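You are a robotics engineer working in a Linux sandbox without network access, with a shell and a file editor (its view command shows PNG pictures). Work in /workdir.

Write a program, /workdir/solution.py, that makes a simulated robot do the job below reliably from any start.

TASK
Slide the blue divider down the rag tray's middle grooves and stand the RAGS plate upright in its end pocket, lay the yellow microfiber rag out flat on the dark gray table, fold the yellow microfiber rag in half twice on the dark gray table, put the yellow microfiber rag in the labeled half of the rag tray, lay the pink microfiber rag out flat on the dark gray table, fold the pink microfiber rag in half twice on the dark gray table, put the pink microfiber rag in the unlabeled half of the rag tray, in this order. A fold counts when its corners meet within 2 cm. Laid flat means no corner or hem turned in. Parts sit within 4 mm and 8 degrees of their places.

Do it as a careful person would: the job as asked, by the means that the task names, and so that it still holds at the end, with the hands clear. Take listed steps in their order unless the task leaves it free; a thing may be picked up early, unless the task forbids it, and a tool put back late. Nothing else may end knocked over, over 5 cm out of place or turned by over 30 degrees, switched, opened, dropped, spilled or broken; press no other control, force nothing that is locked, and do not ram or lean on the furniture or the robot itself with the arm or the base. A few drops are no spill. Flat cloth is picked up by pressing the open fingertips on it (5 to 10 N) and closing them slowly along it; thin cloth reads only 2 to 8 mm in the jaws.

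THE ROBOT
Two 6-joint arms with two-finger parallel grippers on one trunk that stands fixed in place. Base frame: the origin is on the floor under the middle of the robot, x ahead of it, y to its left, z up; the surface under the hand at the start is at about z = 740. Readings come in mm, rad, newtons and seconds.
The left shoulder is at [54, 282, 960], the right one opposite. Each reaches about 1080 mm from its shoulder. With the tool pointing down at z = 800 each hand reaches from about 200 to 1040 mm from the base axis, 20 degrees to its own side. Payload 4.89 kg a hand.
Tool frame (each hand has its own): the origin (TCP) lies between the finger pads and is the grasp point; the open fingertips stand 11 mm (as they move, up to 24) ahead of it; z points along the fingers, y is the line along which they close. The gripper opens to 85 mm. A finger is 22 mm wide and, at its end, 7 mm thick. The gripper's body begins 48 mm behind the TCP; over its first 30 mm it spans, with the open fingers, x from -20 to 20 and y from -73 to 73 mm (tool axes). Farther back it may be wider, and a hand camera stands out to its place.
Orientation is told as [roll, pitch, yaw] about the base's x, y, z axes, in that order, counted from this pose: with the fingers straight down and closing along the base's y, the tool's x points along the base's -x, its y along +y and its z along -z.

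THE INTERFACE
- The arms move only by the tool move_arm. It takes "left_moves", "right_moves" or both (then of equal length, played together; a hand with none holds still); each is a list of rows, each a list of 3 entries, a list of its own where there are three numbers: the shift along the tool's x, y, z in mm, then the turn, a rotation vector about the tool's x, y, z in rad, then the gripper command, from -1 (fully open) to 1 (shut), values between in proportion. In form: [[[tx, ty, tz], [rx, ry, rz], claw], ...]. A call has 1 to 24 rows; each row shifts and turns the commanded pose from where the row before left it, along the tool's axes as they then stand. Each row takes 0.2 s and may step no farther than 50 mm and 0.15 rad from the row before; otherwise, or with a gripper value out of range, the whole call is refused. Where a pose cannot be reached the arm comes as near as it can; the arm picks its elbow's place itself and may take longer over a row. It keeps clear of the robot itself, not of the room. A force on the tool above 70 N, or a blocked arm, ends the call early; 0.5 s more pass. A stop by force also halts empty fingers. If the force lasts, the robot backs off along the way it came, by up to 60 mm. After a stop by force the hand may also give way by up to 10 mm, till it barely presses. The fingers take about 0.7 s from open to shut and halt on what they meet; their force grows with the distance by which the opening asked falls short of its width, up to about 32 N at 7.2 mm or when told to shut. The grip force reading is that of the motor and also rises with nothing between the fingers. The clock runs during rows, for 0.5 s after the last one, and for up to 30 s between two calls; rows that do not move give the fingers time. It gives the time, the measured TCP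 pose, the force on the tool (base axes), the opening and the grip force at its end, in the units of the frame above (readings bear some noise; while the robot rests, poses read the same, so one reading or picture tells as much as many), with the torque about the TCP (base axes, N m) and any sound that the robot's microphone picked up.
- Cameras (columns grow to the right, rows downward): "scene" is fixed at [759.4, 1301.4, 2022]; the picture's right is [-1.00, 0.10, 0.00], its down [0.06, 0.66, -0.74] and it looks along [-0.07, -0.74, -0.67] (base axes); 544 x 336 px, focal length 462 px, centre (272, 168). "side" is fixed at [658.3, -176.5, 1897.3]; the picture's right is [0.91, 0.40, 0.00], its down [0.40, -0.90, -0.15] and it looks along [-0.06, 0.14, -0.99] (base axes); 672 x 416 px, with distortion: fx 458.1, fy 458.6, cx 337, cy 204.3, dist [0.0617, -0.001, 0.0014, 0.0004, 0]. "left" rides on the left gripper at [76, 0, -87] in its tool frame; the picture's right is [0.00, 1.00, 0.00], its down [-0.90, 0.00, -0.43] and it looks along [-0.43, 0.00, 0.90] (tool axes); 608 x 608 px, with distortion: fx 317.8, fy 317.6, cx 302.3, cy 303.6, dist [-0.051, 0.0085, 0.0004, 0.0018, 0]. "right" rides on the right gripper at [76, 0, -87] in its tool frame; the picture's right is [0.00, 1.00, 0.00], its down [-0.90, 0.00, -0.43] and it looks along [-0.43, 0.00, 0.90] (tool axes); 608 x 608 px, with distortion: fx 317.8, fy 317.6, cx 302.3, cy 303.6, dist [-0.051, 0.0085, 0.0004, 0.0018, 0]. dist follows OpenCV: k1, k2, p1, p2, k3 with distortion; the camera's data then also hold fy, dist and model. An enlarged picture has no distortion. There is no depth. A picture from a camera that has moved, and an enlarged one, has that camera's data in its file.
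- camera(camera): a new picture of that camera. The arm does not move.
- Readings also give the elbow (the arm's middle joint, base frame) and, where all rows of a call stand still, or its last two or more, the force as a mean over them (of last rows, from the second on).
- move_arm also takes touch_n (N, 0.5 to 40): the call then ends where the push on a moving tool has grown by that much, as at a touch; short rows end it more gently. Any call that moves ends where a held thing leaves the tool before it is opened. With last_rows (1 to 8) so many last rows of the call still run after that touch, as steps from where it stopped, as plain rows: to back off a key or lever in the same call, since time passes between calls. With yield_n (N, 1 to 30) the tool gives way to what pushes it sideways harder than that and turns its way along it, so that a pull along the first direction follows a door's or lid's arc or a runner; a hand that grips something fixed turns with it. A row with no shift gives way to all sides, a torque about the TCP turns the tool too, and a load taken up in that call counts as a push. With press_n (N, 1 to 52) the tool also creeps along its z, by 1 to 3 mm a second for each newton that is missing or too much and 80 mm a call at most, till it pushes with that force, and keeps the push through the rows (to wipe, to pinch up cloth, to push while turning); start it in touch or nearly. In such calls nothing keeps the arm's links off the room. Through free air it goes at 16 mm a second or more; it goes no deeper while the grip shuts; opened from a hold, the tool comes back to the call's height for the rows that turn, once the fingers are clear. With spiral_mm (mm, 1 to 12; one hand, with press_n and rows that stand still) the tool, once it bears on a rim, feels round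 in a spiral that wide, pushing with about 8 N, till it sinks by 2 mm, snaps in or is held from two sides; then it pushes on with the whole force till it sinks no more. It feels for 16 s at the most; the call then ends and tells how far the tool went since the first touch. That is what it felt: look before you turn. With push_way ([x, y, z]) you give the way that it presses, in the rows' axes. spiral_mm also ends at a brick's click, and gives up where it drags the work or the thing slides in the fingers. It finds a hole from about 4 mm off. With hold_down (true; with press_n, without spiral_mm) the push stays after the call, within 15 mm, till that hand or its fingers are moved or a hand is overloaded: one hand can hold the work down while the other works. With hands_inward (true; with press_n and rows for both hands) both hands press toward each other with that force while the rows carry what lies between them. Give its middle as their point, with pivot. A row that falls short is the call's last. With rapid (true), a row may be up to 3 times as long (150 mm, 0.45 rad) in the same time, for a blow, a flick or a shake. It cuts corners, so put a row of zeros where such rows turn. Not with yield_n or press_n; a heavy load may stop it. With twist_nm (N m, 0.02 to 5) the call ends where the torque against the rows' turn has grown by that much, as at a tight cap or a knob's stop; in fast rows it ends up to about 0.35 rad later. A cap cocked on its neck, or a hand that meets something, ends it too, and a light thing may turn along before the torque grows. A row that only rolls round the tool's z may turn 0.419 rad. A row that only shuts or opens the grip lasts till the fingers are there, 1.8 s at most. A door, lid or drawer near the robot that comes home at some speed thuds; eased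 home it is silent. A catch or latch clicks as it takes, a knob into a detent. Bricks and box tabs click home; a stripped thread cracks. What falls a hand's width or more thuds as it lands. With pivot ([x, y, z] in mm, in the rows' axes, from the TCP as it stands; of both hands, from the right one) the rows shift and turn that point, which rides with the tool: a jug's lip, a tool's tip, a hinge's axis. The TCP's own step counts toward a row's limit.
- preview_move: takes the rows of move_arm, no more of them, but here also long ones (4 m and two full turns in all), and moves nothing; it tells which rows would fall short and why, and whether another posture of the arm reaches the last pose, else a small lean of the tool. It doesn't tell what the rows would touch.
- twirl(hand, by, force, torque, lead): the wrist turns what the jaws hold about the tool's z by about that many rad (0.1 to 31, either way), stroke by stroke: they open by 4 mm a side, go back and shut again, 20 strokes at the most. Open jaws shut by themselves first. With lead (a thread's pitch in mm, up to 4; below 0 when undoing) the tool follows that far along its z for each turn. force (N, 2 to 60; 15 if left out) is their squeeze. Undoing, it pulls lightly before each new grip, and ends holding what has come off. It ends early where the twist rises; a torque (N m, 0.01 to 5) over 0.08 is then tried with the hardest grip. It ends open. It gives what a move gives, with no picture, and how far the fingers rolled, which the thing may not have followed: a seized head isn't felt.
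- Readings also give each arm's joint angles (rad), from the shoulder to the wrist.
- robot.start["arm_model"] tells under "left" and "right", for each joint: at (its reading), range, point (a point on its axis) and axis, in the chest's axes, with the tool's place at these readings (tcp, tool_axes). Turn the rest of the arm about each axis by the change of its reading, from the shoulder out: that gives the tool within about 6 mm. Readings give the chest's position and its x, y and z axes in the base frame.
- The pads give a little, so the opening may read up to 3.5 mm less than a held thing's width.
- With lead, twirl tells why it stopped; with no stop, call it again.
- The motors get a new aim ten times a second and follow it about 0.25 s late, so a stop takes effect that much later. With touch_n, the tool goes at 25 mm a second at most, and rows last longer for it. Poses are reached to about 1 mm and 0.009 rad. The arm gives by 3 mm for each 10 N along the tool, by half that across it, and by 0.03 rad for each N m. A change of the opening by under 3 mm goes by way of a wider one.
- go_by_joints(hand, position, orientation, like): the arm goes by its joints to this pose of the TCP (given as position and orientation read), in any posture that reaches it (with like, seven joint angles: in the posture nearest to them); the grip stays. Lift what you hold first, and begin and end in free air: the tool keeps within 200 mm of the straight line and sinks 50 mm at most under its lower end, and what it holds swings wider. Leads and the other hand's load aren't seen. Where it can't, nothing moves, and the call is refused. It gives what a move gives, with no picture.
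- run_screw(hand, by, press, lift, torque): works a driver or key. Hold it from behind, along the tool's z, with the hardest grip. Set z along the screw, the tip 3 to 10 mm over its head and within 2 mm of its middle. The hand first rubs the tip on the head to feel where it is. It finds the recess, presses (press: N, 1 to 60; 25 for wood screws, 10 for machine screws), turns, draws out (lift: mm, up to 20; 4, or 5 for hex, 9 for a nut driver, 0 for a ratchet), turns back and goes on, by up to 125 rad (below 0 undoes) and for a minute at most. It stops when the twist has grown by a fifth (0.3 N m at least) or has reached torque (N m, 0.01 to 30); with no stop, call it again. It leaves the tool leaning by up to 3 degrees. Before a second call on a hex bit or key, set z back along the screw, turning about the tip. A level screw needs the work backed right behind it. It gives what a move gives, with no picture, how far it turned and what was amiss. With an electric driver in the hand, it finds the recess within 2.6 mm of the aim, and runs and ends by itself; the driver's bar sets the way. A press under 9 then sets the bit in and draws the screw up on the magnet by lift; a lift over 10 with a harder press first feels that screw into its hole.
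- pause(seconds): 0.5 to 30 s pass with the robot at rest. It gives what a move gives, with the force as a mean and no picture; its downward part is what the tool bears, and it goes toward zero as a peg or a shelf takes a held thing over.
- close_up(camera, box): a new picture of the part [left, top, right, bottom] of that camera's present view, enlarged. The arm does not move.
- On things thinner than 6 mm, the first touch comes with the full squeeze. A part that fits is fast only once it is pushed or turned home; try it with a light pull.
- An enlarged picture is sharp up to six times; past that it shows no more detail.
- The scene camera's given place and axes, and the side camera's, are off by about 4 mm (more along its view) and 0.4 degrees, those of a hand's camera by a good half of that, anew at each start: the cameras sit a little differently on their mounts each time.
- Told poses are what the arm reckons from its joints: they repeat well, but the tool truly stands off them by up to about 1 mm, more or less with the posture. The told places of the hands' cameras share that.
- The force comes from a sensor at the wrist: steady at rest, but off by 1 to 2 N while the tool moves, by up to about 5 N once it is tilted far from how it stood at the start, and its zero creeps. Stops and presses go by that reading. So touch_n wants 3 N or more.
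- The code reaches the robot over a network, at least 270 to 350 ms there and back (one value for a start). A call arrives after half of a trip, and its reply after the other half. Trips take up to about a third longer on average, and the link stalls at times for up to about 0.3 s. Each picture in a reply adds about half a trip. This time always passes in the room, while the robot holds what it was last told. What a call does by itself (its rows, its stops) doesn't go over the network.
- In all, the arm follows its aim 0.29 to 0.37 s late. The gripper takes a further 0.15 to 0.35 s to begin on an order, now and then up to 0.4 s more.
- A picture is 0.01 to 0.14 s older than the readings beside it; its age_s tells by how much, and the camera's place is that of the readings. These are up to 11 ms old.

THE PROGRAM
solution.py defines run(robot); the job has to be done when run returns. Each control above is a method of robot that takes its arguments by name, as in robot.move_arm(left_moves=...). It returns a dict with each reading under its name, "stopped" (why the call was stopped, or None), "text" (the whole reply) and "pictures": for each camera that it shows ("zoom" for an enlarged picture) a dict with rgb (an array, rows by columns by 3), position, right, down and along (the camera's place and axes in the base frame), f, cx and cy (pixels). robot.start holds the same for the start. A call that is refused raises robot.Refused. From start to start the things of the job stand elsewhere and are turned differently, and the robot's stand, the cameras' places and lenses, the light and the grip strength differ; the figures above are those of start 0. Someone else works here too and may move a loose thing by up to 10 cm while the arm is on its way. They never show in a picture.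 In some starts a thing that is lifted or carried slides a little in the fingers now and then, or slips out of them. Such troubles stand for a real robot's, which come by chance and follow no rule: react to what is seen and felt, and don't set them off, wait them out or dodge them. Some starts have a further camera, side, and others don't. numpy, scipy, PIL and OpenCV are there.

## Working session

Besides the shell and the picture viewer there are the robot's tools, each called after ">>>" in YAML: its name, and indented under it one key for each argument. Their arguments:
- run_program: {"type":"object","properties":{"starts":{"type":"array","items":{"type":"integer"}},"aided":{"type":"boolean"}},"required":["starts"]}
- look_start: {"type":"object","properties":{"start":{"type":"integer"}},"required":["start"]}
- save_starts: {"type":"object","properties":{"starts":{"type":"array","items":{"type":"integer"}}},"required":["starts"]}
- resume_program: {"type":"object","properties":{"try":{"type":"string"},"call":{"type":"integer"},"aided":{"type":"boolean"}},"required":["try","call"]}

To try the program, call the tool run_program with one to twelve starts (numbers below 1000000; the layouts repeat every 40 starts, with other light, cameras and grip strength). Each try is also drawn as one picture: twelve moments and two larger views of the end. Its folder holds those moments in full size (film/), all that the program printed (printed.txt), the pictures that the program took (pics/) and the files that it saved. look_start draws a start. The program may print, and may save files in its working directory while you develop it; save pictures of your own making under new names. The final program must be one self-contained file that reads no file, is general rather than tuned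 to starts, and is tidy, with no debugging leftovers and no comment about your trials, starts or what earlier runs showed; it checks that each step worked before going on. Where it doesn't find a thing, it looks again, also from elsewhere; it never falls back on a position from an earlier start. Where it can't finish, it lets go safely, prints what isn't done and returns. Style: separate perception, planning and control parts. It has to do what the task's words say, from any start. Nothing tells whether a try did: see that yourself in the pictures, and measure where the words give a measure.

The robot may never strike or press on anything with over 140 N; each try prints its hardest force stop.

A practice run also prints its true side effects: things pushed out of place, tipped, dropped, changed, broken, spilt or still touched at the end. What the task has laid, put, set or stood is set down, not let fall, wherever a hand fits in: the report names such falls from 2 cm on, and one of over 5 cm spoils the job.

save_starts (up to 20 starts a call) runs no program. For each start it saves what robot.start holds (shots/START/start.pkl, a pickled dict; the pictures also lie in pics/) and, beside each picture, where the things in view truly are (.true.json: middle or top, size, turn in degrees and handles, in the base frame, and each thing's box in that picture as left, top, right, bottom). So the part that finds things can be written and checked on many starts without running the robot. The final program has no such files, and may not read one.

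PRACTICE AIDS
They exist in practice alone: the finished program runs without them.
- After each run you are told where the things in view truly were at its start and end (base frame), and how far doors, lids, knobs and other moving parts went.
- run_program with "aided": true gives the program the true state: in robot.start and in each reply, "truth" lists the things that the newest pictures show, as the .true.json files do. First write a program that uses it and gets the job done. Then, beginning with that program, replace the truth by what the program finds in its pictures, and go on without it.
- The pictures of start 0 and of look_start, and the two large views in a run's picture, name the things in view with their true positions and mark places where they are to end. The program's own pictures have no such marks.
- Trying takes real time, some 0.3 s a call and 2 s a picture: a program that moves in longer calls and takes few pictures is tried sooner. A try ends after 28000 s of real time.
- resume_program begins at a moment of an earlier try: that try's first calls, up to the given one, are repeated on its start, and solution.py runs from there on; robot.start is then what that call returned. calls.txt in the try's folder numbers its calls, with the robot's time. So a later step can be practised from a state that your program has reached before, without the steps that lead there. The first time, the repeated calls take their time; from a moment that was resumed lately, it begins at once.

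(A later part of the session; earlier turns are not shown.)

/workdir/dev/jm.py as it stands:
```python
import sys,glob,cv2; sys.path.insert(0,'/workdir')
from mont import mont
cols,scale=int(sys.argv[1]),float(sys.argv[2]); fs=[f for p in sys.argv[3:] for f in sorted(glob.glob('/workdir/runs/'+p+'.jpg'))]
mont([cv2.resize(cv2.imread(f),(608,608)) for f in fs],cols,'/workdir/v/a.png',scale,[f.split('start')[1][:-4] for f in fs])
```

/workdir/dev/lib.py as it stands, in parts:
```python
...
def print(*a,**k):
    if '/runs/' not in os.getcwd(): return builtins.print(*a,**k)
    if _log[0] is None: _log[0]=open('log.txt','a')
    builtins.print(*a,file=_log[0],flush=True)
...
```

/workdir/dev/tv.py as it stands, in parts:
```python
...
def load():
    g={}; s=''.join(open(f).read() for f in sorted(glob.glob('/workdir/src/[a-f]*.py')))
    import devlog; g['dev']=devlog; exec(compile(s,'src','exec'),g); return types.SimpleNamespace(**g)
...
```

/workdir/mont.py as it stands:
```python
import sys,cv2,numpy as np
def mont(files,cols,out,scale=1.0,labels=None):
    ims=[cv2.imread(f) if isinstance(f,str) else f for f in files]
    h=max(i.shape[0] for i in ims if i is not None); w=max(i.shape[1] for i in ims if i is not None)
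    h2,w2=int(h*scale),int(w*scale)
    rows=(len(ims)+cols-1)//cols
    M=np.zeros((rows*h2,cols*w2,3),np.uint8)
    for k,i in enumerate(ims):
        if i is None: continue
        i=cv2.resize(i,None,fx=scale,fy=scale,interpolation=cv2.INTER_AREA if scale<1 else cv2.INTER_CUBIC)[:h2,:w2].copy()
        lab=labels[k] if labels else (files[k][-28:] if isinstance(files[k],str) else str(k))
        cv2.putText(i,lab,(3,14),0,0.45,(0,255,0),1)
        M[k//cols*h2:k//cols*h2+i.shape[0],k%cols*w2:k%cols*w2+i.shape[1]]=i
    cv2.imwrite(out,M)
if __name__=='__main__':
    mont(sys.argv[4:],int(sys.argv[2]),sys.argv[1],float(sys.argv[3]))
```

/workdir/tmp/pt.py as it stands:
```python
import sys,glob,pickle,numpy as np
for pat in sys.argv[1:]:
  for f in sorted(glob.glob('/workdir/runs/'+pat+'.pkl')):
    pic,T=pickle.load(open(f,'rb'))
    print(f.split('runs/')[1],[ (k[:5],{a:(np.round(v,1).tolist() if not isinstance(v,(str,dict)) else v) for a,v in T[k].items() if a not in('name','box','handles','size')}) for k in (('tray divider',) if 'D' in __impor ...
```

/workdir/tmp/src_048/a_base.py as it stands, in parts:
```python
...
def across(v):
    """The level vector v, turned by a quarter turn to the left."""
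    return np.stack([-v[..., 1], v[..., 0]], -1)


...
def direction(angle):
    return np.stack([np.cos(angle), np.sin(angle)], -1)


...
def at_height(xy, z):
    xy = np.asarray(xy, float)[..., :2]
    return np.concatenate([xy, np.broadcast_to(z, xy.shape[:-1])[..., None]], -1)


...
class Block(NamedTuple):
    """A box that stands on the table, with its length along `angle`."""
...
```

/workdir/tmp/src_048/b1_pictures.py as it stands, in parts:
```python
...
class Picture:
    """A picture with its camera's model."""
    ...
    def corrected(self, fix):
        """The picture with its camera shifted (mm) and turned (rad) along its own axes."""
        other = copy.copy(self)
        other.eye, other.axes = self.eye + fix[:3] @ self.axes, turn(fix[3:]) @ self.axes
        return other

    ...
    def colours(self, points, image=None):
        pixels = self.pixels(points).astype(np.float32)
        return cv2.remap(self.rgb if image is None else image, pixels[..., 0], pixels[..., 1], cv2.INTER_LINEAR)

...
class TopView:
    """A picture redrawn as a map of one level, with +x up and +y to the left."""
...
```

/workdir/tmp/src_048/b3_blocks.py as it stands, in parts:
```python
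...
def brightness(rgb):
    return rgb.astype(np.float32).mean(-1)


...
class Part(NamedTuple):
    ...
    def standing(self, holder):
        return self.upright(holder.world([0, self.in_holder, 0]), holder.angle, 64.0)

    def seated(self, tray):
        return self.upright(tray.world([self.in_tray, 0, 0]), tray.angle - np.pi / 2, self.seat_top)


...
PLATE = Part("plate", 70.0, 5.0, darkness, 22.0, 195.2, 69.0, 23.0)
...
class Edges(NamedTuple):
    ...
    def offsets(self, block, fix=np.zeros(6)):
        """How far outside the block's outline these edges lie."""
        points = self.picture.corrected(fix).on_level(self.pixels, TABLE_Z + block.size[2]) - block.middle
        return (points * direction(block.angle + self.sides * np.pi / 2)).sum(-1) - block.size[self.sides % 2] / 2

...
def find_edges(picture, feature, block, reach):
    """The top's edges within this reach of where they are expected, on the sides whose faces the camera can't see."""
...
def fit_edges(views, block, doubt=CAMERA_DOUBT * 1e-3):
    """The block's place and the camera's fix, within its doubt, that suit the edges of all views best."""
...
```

View /workdir/v/a.png

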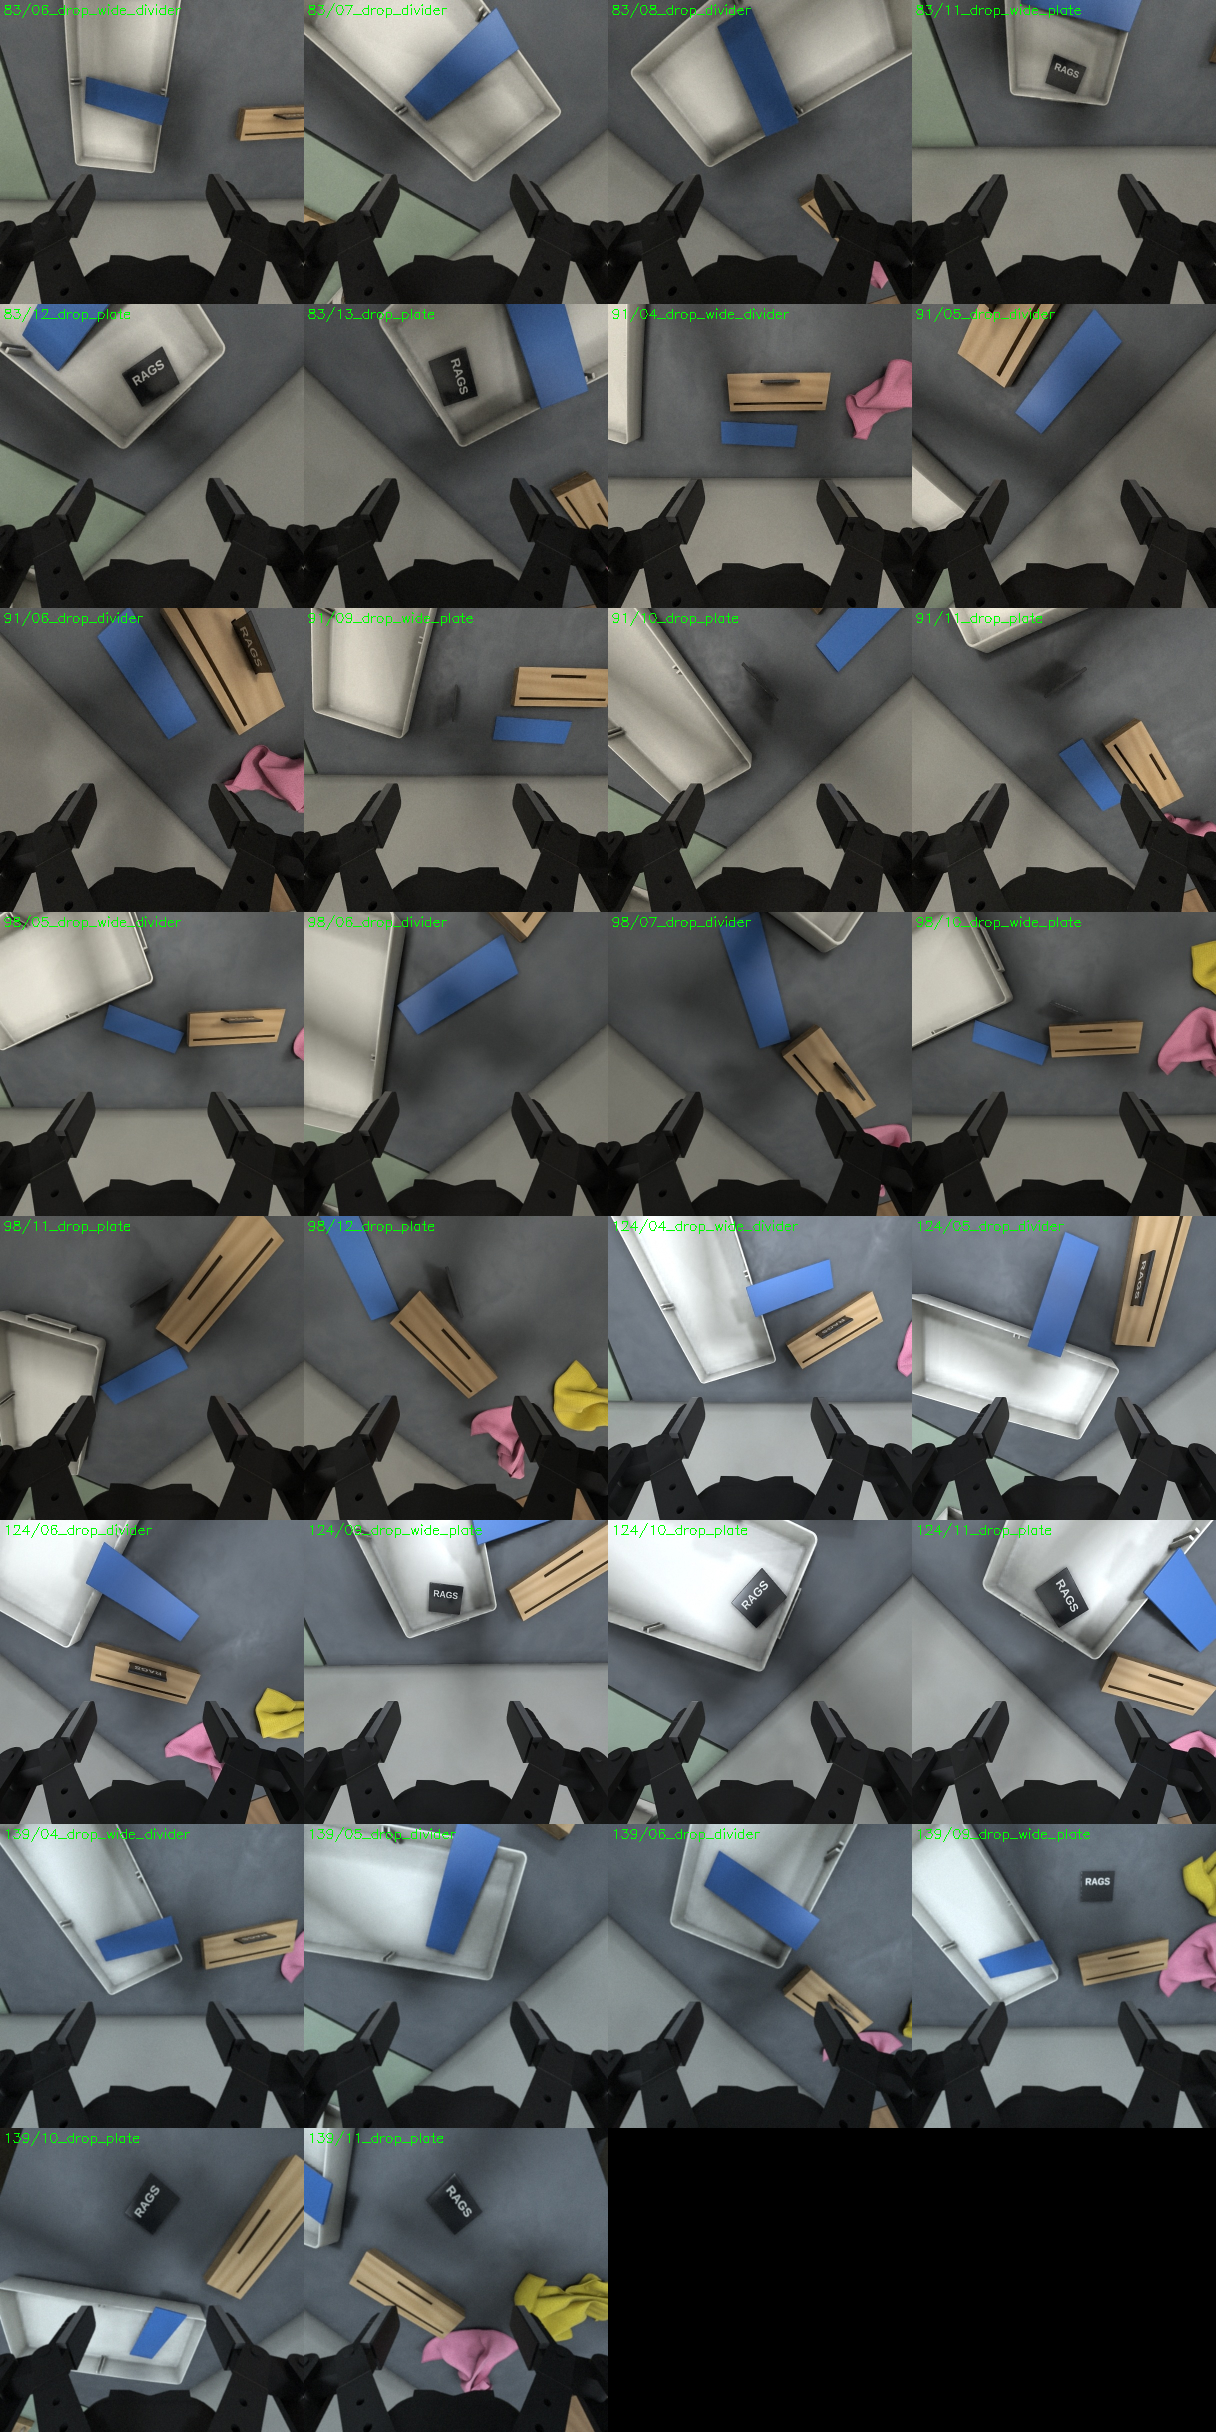

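```bash
cd /workdir; echo "runs with parts:"; grep -l "offset" runs/0{39,4}*/log.txt | wc -l; grep -c "offset" runs/0{39,4}*/log.txt | awk -F: '{s+=$2} END{print s}'; grep -E "left the tool|slipped" runs/0{39,4}*/log.txt | grep -v rise | cut -c6-150 | head -20; echo; grep -h "catches" -l runs/0{39,4}*/log.txt | tr '\n' ' '; echo; sed -n '/07_gripped/,/10_see_plate/p' runs/048_start215/log.txt | cut -c1-220; sed -n '/09_gripped/,/10_see_plate/p' runs/048_start215/log.txt | cut -c1-260
```

```text
runs with parts:
35
72
039_start10/log.txt:[35.2 #22] rub:1168 n=4 press_n r [912, -243, 780] F[-0.2, -0.3, -0.7] w84.1 stopped in row 4 (right hand): the held thing le
039_start12/log.txt:[34.5 #22] rub:1168 n=4 press_n r [809, 24, 780] F[-0.1, -0.4, 0.6] w84.7 stopped in row 4 (right hand): the held thing left 
039_start6/log.txt:[43.2 #26] aim:1350 n=12 l [480, 430, 1000] F[0.2, -0.7, 0.2] w85.2 r [792, -438, 932] F[0.0, -0.3, 0.9] w0.0 stopped in row 1
039_start6/log.txt:TROUBLE stopped in row 12 (right hand): the held thing left the tool; the commanded pose is now the measured one
039_start9/log.txt:[115.9 #65] insert:1364 n=24 touch_n r [670, -465, 835] F[-1.1, 0.1, -0.1] w0.0 stopped in row 8 (right hand): the held thing 
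040_start1/log.txt:[131.5 #77] rub:1172 n=2 l [616, 30, 802] F[0.2, 1.4, -0.2] w82.3 stopped in row 2 (left hand): the held thing left the tool; 
040_start10/log.txt:[38.5 #23] rub:1172 n=2 r [912, -244, 795] F[0.5, 0.0, -1.3] w84.4 stopped in row 2 (right hand): the held thing left the too
040_start10/log.txt:[372.8 #194] rub:1172 n=2 l [662, 8, 786] F[0.3, -0.3, 0.6] w84.4 stopped in row 2 (left hand): the held thing left the tool;
040_start124/log.txt:[110.3 #63] rub:1172 n=2 l [943, 266, 813] F[0.3, 0.4, -0.5] w83.3 stopped in row 2 (left hand): the held thing left the too
040_start124/log.txt:[155.3 #81] rub:1172 n=2 l [676, 231, 806] F[-0.1, 0.3, 0.1] w84.4 stopped in row 2 (left hand): the held thing left the too
040_start124/log.txt:[206.4 #108] clamp:1530 n=19 l [451, 337, 760] F[-11.5, 0.7, 0.3] w19.1 r [445, 123, 758] F[-18.9, -0.1, -11.0] w20.0 stoppe
040_start124/log.txt:TROUBLE stopped in row 15 (right hand): the held thing left the tool; the commanded pose is now the measured one
040_start139/log.txt:[115.3 #65] rub:1172 n=2 l [886, 258, 780] F[-0.2, 0.2, 0.1] w84.0 stopped in row 2 (left hand): the held thing left the too
040_start139/log.txt:[160.0 #82] rub:1172 n=2 l [617, 271, 788] F[0.0, 0.5, 1.1] w85.0 stopped in row 2 (left hand): the held thing left the tool
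040_start139/log.txt:[228.8 #113] rub:1172 n=2 l [560, 31, 773] F[0.2, -0.1, 0.0] w84.3 stopped in row 2 (left hand): the held thing left the too
040_start17/log.txt:[84.6 #46] rub:1171 n=10 press_n r [678, -489, 755] F[0.6, -1.2, 1.6] w86.1 stopped in row 8 (right hand): the held thing lef
040_start17/log.txt:[104.0 #56] rub:1172 n=2 r [651, -485, 767] F[-0.1, -0.6, -0.4] w84.5 stopped in row 2 (right hand): the held thing left the 
040_start17/log.txt:[268.3 #150] rub:1172 n=2 l [716, 130, 775] F[-0.6, -0.6, 0.7] w84.5 stopped in row 2 (left hand): the held thing left the to
040_start7/log.txt:[212.7 #120] rub:1172 n=2 l [564, 10, 773] F[-0.3, -0.9, 0.4] w84.3 stopped in row 2 (left hand): the held thing left the tool
040_start7/log.txt:[317.0 #171] rub:1172 n=2 l [513, 10, 780] F[0.7, -0.2, 0.4] w83.1 stopped in row 2 (left hand): the held thing left the tool;

runs/044_start168/log.txt runs/044_start174/log.txt runs/048_start209/log.txt runs/048_start217/log.txt 
TOP 215 09_gripped
offset 0.1
[90.1 #50] grasp:1505 n=6 r [819, -40, 885] F[0.3, 0.4, -0.3] w0.0
[91.2 #51] look_from:1290 n=16 l [480, 430, 1000] F[0.4, 0.7, 0.0] w85.1 r [819, -40, 885] F[0.1, 0.0, -0.1] w0.0 stopped in row 1 (right hand): the held thing left the tool; the commanded pose is now the measured one
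RETRY install stopped in row 1 (right hand): the held thing left the tool; the commanded pose is now the measured one
nearer None None
[92.8 #52] look_from:1290 n=3 l [480, 429, 1000] F[0.2, -0.4, 0.7] w85.1 r [800, 34, 915] F[-0.1, 0.1, 0.8] w83.2
TOP 215 10_see_plate
```

```bash
cd /workdir; python3 dev/jm.py 4 0.55 '048_start209/0[345]*' '048_start217/0[789]*' '048_start215/09*' '048_start215/10*'; W=P python3 tmp/pt.py '048_start217/0[6789]*' '048_start217/1[0-4]*' '048_start215/0[89]*' '048_start215/10*'
```

```text
048_start217/06_see_plate.pkl [('label', {'centre': [828.0, -109.0, 775.0], 'yaw': -119.0, 'tilt': 0, 'foot_top_z': [746.0, 804.0]})]
048_start217/07_gripped.pkl [('label', {'centre': [830.0, -110.0, 776.0], 'yaw': -124.0, 'tilt': 0, 'foot_top_z': [747.0, 805.0]})]
048_start217/08_hover.pkl [('label', {'centre': [914.0, -583.0, 854.0], 'yaw': 71.0, 'tilt': 1, 'foot_top_z': [825.0, 883.0]})]
048_start217/09_stuck.pkl [('label', {'centre': [928.0, -593.0, 807.0], 'yaw': 70.0, 'tilt': 16, 'foot_top_z': [770.0, 844.0]})]
048_start217/10_see_plate.pkl [('label', {'centre': [844.0, -552.0, 773.0], 'yaw': 160.0, 'tilt': 0, 'foot_top_z': [744.0, 802.0]})]
048_start217/11_gripped.pkl [('label', {'centre': [844.0, -551.0, 773.0], 'yaw': 160.0, 'tilt': 0, 'foot_top_z': [744.0, 802.0]})]
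048_start217/12_hover.pkl [('label', {'centre': [915.0, -575.0, 856.0], 'yaw': 71.0, 'tilt': 1, 'foot_top_z': [827.0, 886.0]})]
048_start217/13_righted.pkl [('label', {'centre': [931.0, -583.0, 793.0], 'yaw': 70.0, 'tilt': 1, 'foot_top_z': [764.0, 823.0]})]
048_start217/14_seated.pkl [('label', {'centre': [931.0, -583.0, 781.0], 'yaw': 70.0, 'tilt': 0, 'foot_top_z': [752.0, 810.0]})]
048_start215/08_see_plate.pkl [('label', {'centre': [819.0, -40.0, 775.0], 'yaw': -75.0, 'tilt': 0, 'foot_top_z': [746.0, 804.0]})]
048_start215/09_gripped.pkl [('label', {'centre': [819.0, -39.0, 775.0], 'yaw': -75.0, 'tilt': 0, 'foot_top_z': [746.0, 804.0]})]
048_start215/10_see_plate.pkl [('label', {'centre': [855.0, -11.0, 770.0], 'yaw': -42.0, 'tilt': 90, 'foot_top_z': [768.0, 773.0]})]
```

View /workdir/v/a.png

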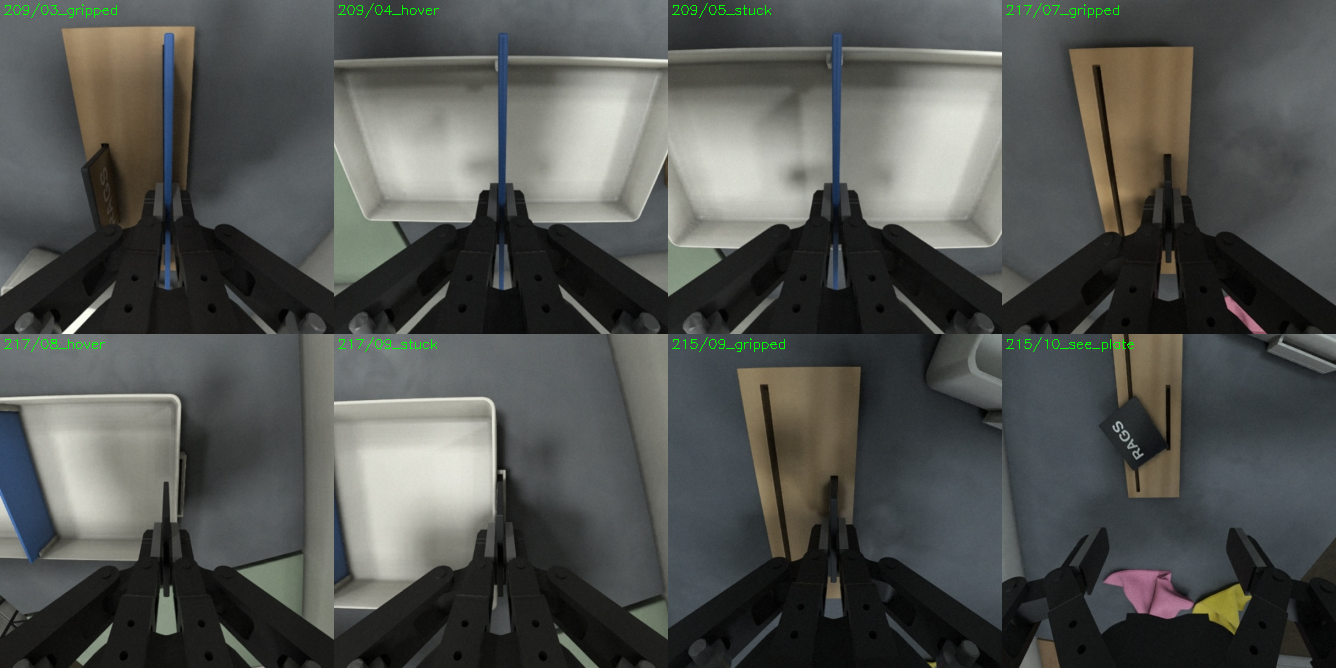

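```bash
cd /workdir; sed -n '/05_seated/,/08_hover/p' runs/048_start217/log.txt | cut -c1-180; grep -E "^holder|^nearer" runs/048_start217/log.txt | cut -c1-120; grep -h "^standing" runs/04[48]*/log.txt | sed 's/.*array(//' | tr '\n' ' '; grep -E "slipped|RETRY install" runs/0{39,4}*/log.txt | cut -c6-130 | sort | uniq -c
```

```text
TOP 217 05_seated
nearer [-88.5  16.5] None
[71.1 #35] look_from:1290 n=16 l [480, 430, 1000] F[0.1, 0.2, 0.6] w85.1 r [855, -460, 1030] F[-0.2, 0.8, -0.5] w85.1
[75.5 #37] drag:1295 n=5 l [480, 430, 1000] F[-0.3, 0.1, 0.2] w85.1 r [739, -500, 830] F[0.6, 0.4, 0.3] w85.1
[76.9 #38] drag:1296 n=2 r [739, -500, 761] F[0.3, 0.4, 0.3] w85.1
[79.5 #39] drag:1297 n=5 press_n r [740, -500, 755] F[-0.8, 0.6, 11.4] w85.7
[82.5 #40] drag:1299 n=10 press_n r [653, -485, 754] F[4.6, -0.5, 11.7] w86.5
[83.9 #41] rub:1304 n=2 r [652, -485, 770] F[0.7, 0.7, 0.7] w84.4 stopped in row 2 (right hand): the held thing left the tool; the commanded pose is now the measured one
[85.3 #42] rub:1304 n=2 r [653, -485, 820] F[0.3, 0.3, -0.3] w84.4
[87.7 #43] look_from:1290 n=6 l [480, 430, 1000] F[-0.3, -0.2, 0.0] w85.1 r [855, -460, 1030] F[0.3, 0.3, -0.4] w84.4
nearer None None
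[93.0 #45] look_from:1290 n=8 l [480, 431, 1000] F[-0.2, -0.2, 0.6] w85.1 r [861, -44, 915] F[0.4, 0.6, 0.1] w84.4
TOP 217 06_see_plate
standing (array([ 826.8, -115. ]), np.float64(55.76), array([-3.4, -6.7]))
[95.2 #47] grasp:1496 n=3 r [827, -116, 840] F[0.7, 0.3, -0.4] w25.6
[96.7 #48] grasp:1497 n=2 r [827, -114, 805] F[0.4, 0.0, 0.0] w25.6
[98.7 #49] grasp:1498 n=3 r [827, -116, 806] F[-0.1, 0.2, 0.1] w4.4
TOP 217 07_gripped
offset -0.55
[101.5 #51] grasp:1505 n=6 r [826, -115, 884] F[1.2, 0.5, -0.4] w4.4
[107.4 #52] look_from:1290 n=24 l [480, 430, 1000] F[-0.2, 0.1, 0.0] w85.1 r [916, -578, 883] F[0.6, 0.8, 0.1] w4.4
TOP 217 08_hover
holder [ 849.3 -119.1] 60.6 0.85 80.0 -58.5
nearer None None
nearer [-88.5  16.5] None
nearer None None
[-2.5, -1.3])) [-2.1, -0.9])) standing None standing None standing None standing None standing None standing None standing None standing None standing None standing None standing None standing None standing None standing None standing None standing None standing None standing None [-0.4,  0.1])) [ 0.1, -0.8])) [-1.5,  2. ])) [-1.6,  1.8])) [-2.8, -2. ])) [-2.2, -1.1])) [-2.2, -1.1])) [-2.5, -3.1])) [ 0.6, -0.1])) [-2.1, -0.5])) [-1.2, -0.3])) [-0.2, -0.6])) [ 0.8, -0.3])) [-1.1, -1.2])) [-0.6, -1.6])) [-2.2,  0.5])) [-1.3, -0.6])) [-1. ,  0.4])) [ 0.4, -1.4])) [ 0.6, -2.1])) [6.2, 7.6])) standing None standing None standing None standing None standing None standing None standing None standing None standing None standing None standing None standing None [-1.4,  1.4])) [-1.1,  1.1])) [-3.2, -0.1])) [-2.5, -0.7])) [ 0.5, -1.6])) [ 0.8, -1.8])) [-1.4,  1.2])) [-0.3,  0.6])) [-0.3, -1.2])) [ 0.2, -1.2])) [1.7, 1. ])) [1.9, 1. ])) [-0.1,  0.1])) [0.1, 0.7])) [0.2, 0.4])) standing None [ 1.5, -3.9])) [ 1.4, -3.9])) [ 1.5, -3.9])) [ 1.5, -4.2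])) [ 1.1, -3.9])) [ 1.1, -3.9])) [ 1.2, -4.1])) [ 1.3, -3.6])) [ 1.7, -3.8])) [ 1.3, -4. ])) [ 1.3, -3.7])) [ 1.4, -3.8])) [-1.9,  1. ])) [-2., -1.])) [-0.8,  1.3])) [-0.6,  0.9])) [-0.9,  1. ])) standing None [-0.6,  0.4])) standing None standing None [ 0.2, -1.9])) [ 0. , -1.8])) [-0.5,  0.3])) standing None standing None standing None standing None [-0.1, -1.4])) standing None standing None [-1.6, -1.3])) [-3.4, -6.7])) [ 6.6, -2.2])) [-2.3,  0.3])) [-8.8,  4.3])) [-9.9, -5.7])) standing None standing None standing None standing None standing None standing None standing None standing None standing None standing None standing None standing None standing None standing None [-1.7,  2. ])) [-1.3,  2. ]))       1 040_start17/log.txt:RETRY install the plate doesn't sit in its place
      4 040_start17/log.txt:RETRY install the plate is not in its holder
      6 044_start163/log.txt:RETRY install the divider is not in its holder
      1 044_start168/log.txt:RETRY install the plate catches on an edge
      1 044_start173/log.txt:RETRY install the plate has slipped out of the fingers
      1 044_start174/log.txt:RETRY install the plate catches on an edge
      1 044_start174/log.txt:RETRY install the plate has fallen over
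      4 044_start174/log.txt:RETRY install the plate is not in its holder
      1 048_start209/log.txt:RETRY install the divider catches on an edge
      1 048_start209/log.txt:RETRY install the divider has fallen over
      4 048_start209/log.txt:RETRY install the divider is not in its holder
      1 048_start215/log.txt:RETRY install stopped in row 1 (right hand): the held thing left the tool; the commanded pose is now the
      5 048_start215/log.txt:RETRY install the plate is not in its holder
      1 048_start217/log.txt:RETRY install the plate catches on an edge
      1 048_start218/log.txt:RETRY install the plate doesn't sit in its place
      5 048_start218/log.txt:RETRY install the plate is not in its holder
```

```bash
cd /workdir; cat > tmp/m1.py <<'E'
from p3 import *
import pickle,glob,sys
ims=[]
for f in [glob.glob('/workdir/runs/'+p)[0] for p in ('048_start217/06*.pkl','048_start218/*seated.pkl','048_start215/08*.pkl')][:1]+sorted(glob.glob('/workdir/runs/048_start218/*seated.pkl'))[-1:]+glob.glob('/workdir/runs/048_start215/10*.pkl')+glob.glob('/workdir/runs/040_start139/10*.pkl')+glob.glob('/workdir/runs/040_start91/10*.pkl')+glob.glob('/workdir/runs/040_start124/10*.pkl'):
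    d,T=pickle.load(open(f,'rb')); P=L.Picture(d); t=T['label plate']
    top=L.TopView(P,t['centre'],65,t['foot_top_z'][1],0.4); ims.append(np.clip(top.rgb[...,::-1]*1.6,0,255).astype(np.uint8))
cv2.imwrite('/workdir/v/a.png',np.vstack([np.hstack(ims[:3]),np.hstack(ims[3:])]))
E
cd tmp && python3 m1.py
```

```text
(no output)
```

View /workdir/v/a.png

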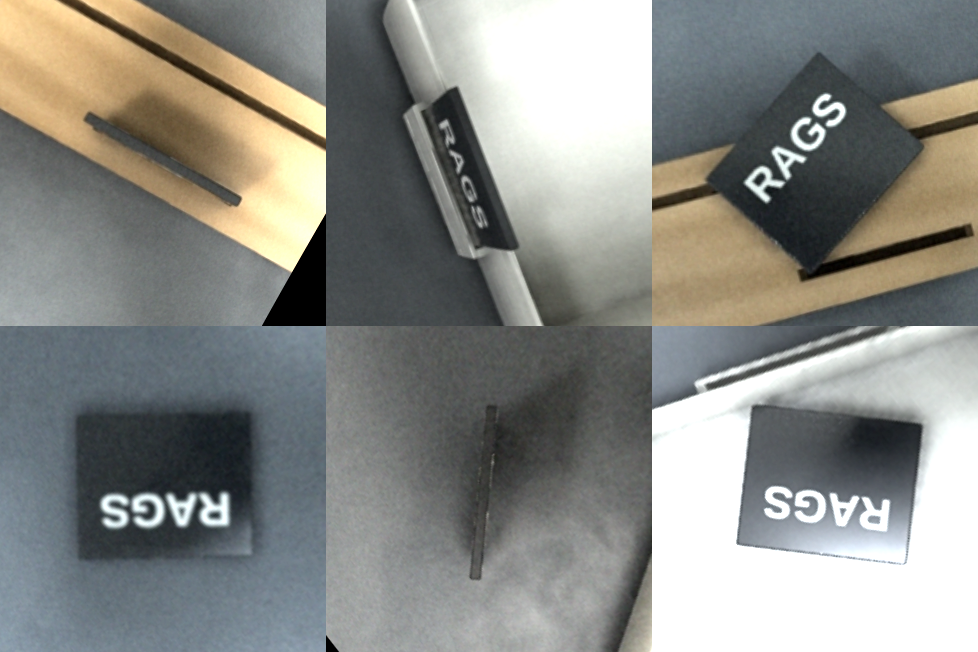

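```bash
cd /workdir; grep -h "^fix" runs/048_start217/log.txt runs/048_start218/log.txt; grep -A12 "_righted" runs/048_start218/log.txt | cut -c1-170; cat > tmp/m2.py <<'E'
from p3 import *
import pickle,glob,sys,re
def fix(run):
    l=[l for l in open(f'/workdir/runs/{run}/log.txt') if l.startswith('fix')]
    if not l: return np.zeros(6)
    v=np.array([float(x) for x in re.findall(r'-?\d+\.?\d*',l[-1])]); return np.r_[v[:3],np.radians(v[3:]/10)]
def load(pat):
    f=sorted(glob.glob('/workdir/runs/'+pat+'.pkl'))[0] if not pat.startswith('/') else pat
    d,T=pickle.load(open(f,'rb')); return L.Picture(d).corrected(fix(f.split('/')[-2])),T
if __name__=='__main__':
    P,T=load('048_start217/06*'); b=L.PLATE.standing(L.Block(np.array([849.3,-119.1]),np.radians(60.6),L.HOLDER_SIZE)); print(b)
    for r in (9,9,3):
        e=L.find_edges(P,L.darkness,b,r); print([(k,e.offsets(b)[e.sides==k].round(1)[::6]) for k in range(4)]); b,_=L.fit_edges([e],b); print(b)
E
cd tmp; python3 m2.py
```

```text
fix [ 0.8 -2.9  3.2] [-0.3  0.9 -0.4]
fix [1.3 1.6 1.2] [ 1.  -1.2 -1.1]
TOP 218 11_righted
[108.7 #58] lower:1518 n=1 r [608, -153, 822] F[0.4, -0.7, -0.1] w4.4
[111.0 #59] lower:1519 n=10 touch_n r [608, -153, 814] F[-0.2, -0.5, 0.8] w4.4 stopped in row 7 (right hand): the force on the tool changed by as much as was asked; the c
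  ended [   3.   -1. -100.] 0 [-3.9  1.7] [0.06, -0.01, 0.03]
[114.2 #60] let_go:1544 n=10 r [608, -153, 814] F[-0.1, -0.5, 0.3] w24.5
[115.6 #61] let_go:1545 n=2 r [608, -153, 864] F[0.4, -0.8, 0.0] w24.5
[118.0 #62] look_from:1290 n=7 l [480, 430, 1000] F[0.1, 0.0, -0.3] w85.3 r [609, -152, 920] F[0.3, -0.7, 0.5] w84.7
TOP 218 12_seated
RETRY install the plate doesn't sit in its place
nearer None None
[121.9 #64] look_from:1290 n=11 l [479, 481, 1000] F[-0.3, -0.5, 0.1] w85.3 r [761, 132, 912] F[-0.1, -0.9, 0.1] w84.7
TOP 218 13_see_plate
standing (array([764.4,  57.4]), np.float64(93.2), array([-9.9, -5.7]))
Block(middle=array([ 830.13, -108.3 ]), angle=np.float64(1.0576695267085636), size=array([70.,  5., 64.]))
[(0, array([-2.4, -2.4, -2.3, -2.3, -2.3, -2.3, -2.3, -2.3, -2.3])), (1, array([], dtype=float64)), (2, array([1.7, 1.7, 1.7, 1.6, 1.6, 1.6, 1.6, 1.5, 1.4])), (3, array([-0.9, -0.9, -6.5,  0.4,  1.7,  1.3,  2.5,  2.6]))]
Block(middle=array([ 829.85, -110.46]), angle=np.float64(0.9912572580964438), size=array([70.,  5., 64.]))
[(0, array([-8.1, -8.2, -8.2, -8.3, -8.3, -8.1, -7.9, -7.7, -7.7])), (1, array([], dtype=float64)), (2, array([-0.4, -0.4, -0.3, -0.3, -0.3, -0.3, -0.3, -0.3, -0.3])), (3, array([-0.3, -0.6, -1.1,  1.3,  0.7,  0.7, -0.2,  0.2]))]
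Block(middle=array([ 827.67, -113.62]), angle=np.float64(0.9767821432032492), size=array([70.,  5., 64.]))
[(0, array([-1.7, -1.7, -1.8, -1.9,  2.4,  2.5])), (1, array([], dtype=float64)), (2, array([-0.6])), (3, array([ 0.4, -0. , -0.4, -1.1,  1.6,  1. ,  0.3,  0.2]))]
Block(middle=array([ 826.77, -115.02]), angle=np.float64(0.9730401679754004), size=array([70.,  5., 64.]))
```

```bash
cd /workdir/tmp; cat > m3.py <<'E'
from m2 import *
P,T=load('048_start215/10*'); t=T['label plate']; print(t)
g=0.25
def face(P,c,a,z):
    v,u=np.mgrid[35:-35:-g,-42:42:g]; al=L.direction(a)
    return L.brightness(P.colours(L.at_height(c+u[...,None]*al+v[...,None]*L.across(al),z))),u,v
im,u,v=face(P,np.array(t['centre'][:2]),np.radians(t['yaw']),773.0)
cv2.imwrite('/workdir/v/a.png',np.clip(im*1.5,0,255).astype(np.uint8))
inner=(abs(u)<31)&(abs(v)<25); m=(im>(np.percentile(im[inner],98)+np.median(im[inner]))/2)&inner
print('text',u[m].min(),u[m].max(),v[m].min(),v[m].max())
gu=abs(np.diff(im[100:180].mean(0))); gv=abs(np.diff(im[:,100:240].mean(1)))
print('ends',u[0,gu[:60].argmax()],u[0,280+gu[280:].argmax()],v[gv[:45].argmax(),0],v[235+gv[235:].argmax(),0])
u0,v1=u[m].min(),v[m].max(); ys,xs=np.nonzero(m); crop=m[ys.min():ys.max()+1,xs.min():xs.max()+1].astype(np.float32)
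s=cv2.resize(crop,(round(crop.shape[1]*g),round(crop.shape[0]*g)),interpolation=cv2.INTER_AREA); print(s.shape)
for r in s: print(''.join('#' if x>0.66 else '+' if x>0.33 else '.' for x in r))
E
python3 m3.py
```

```text
{'name': 'label plate', 'centre': [855.0, -11.0, 770.0], 'size': [70.0, 5.0, 58.0], 'yaw': -42.0, 'tilt': 90, 'foot_top_z': [768.0, 773.0]}
text -25.25 24.5 3.5 16.25
ends -34.25 34.0 29.0 -29.0
(13, 50)
...+..+..........++..........+####+......+#####+..
#########+......####.......+########....#########.
####++####......####+.....+###+.+####..+###...###.
##+.....##+....+#####.....###.....###..+##+....++.
##+.....###....##+.##....+##+..........+###+......
##+....+##+....##..##+...###............######+...
##########....+##..+##...###....#####....+#######.
#########.....###++###...+##....#####+......+####+
###..+##+.....########+..+##+.....+##+.........###
##+...+##....+#########...###......##+.+##.....###
##+....###...##+.....##+..+###+.++###+.+###+++###+
##+.....##+..##......###...#########+...#########.
+#......+#+..#+......+#+.....#####+......++####+..
```

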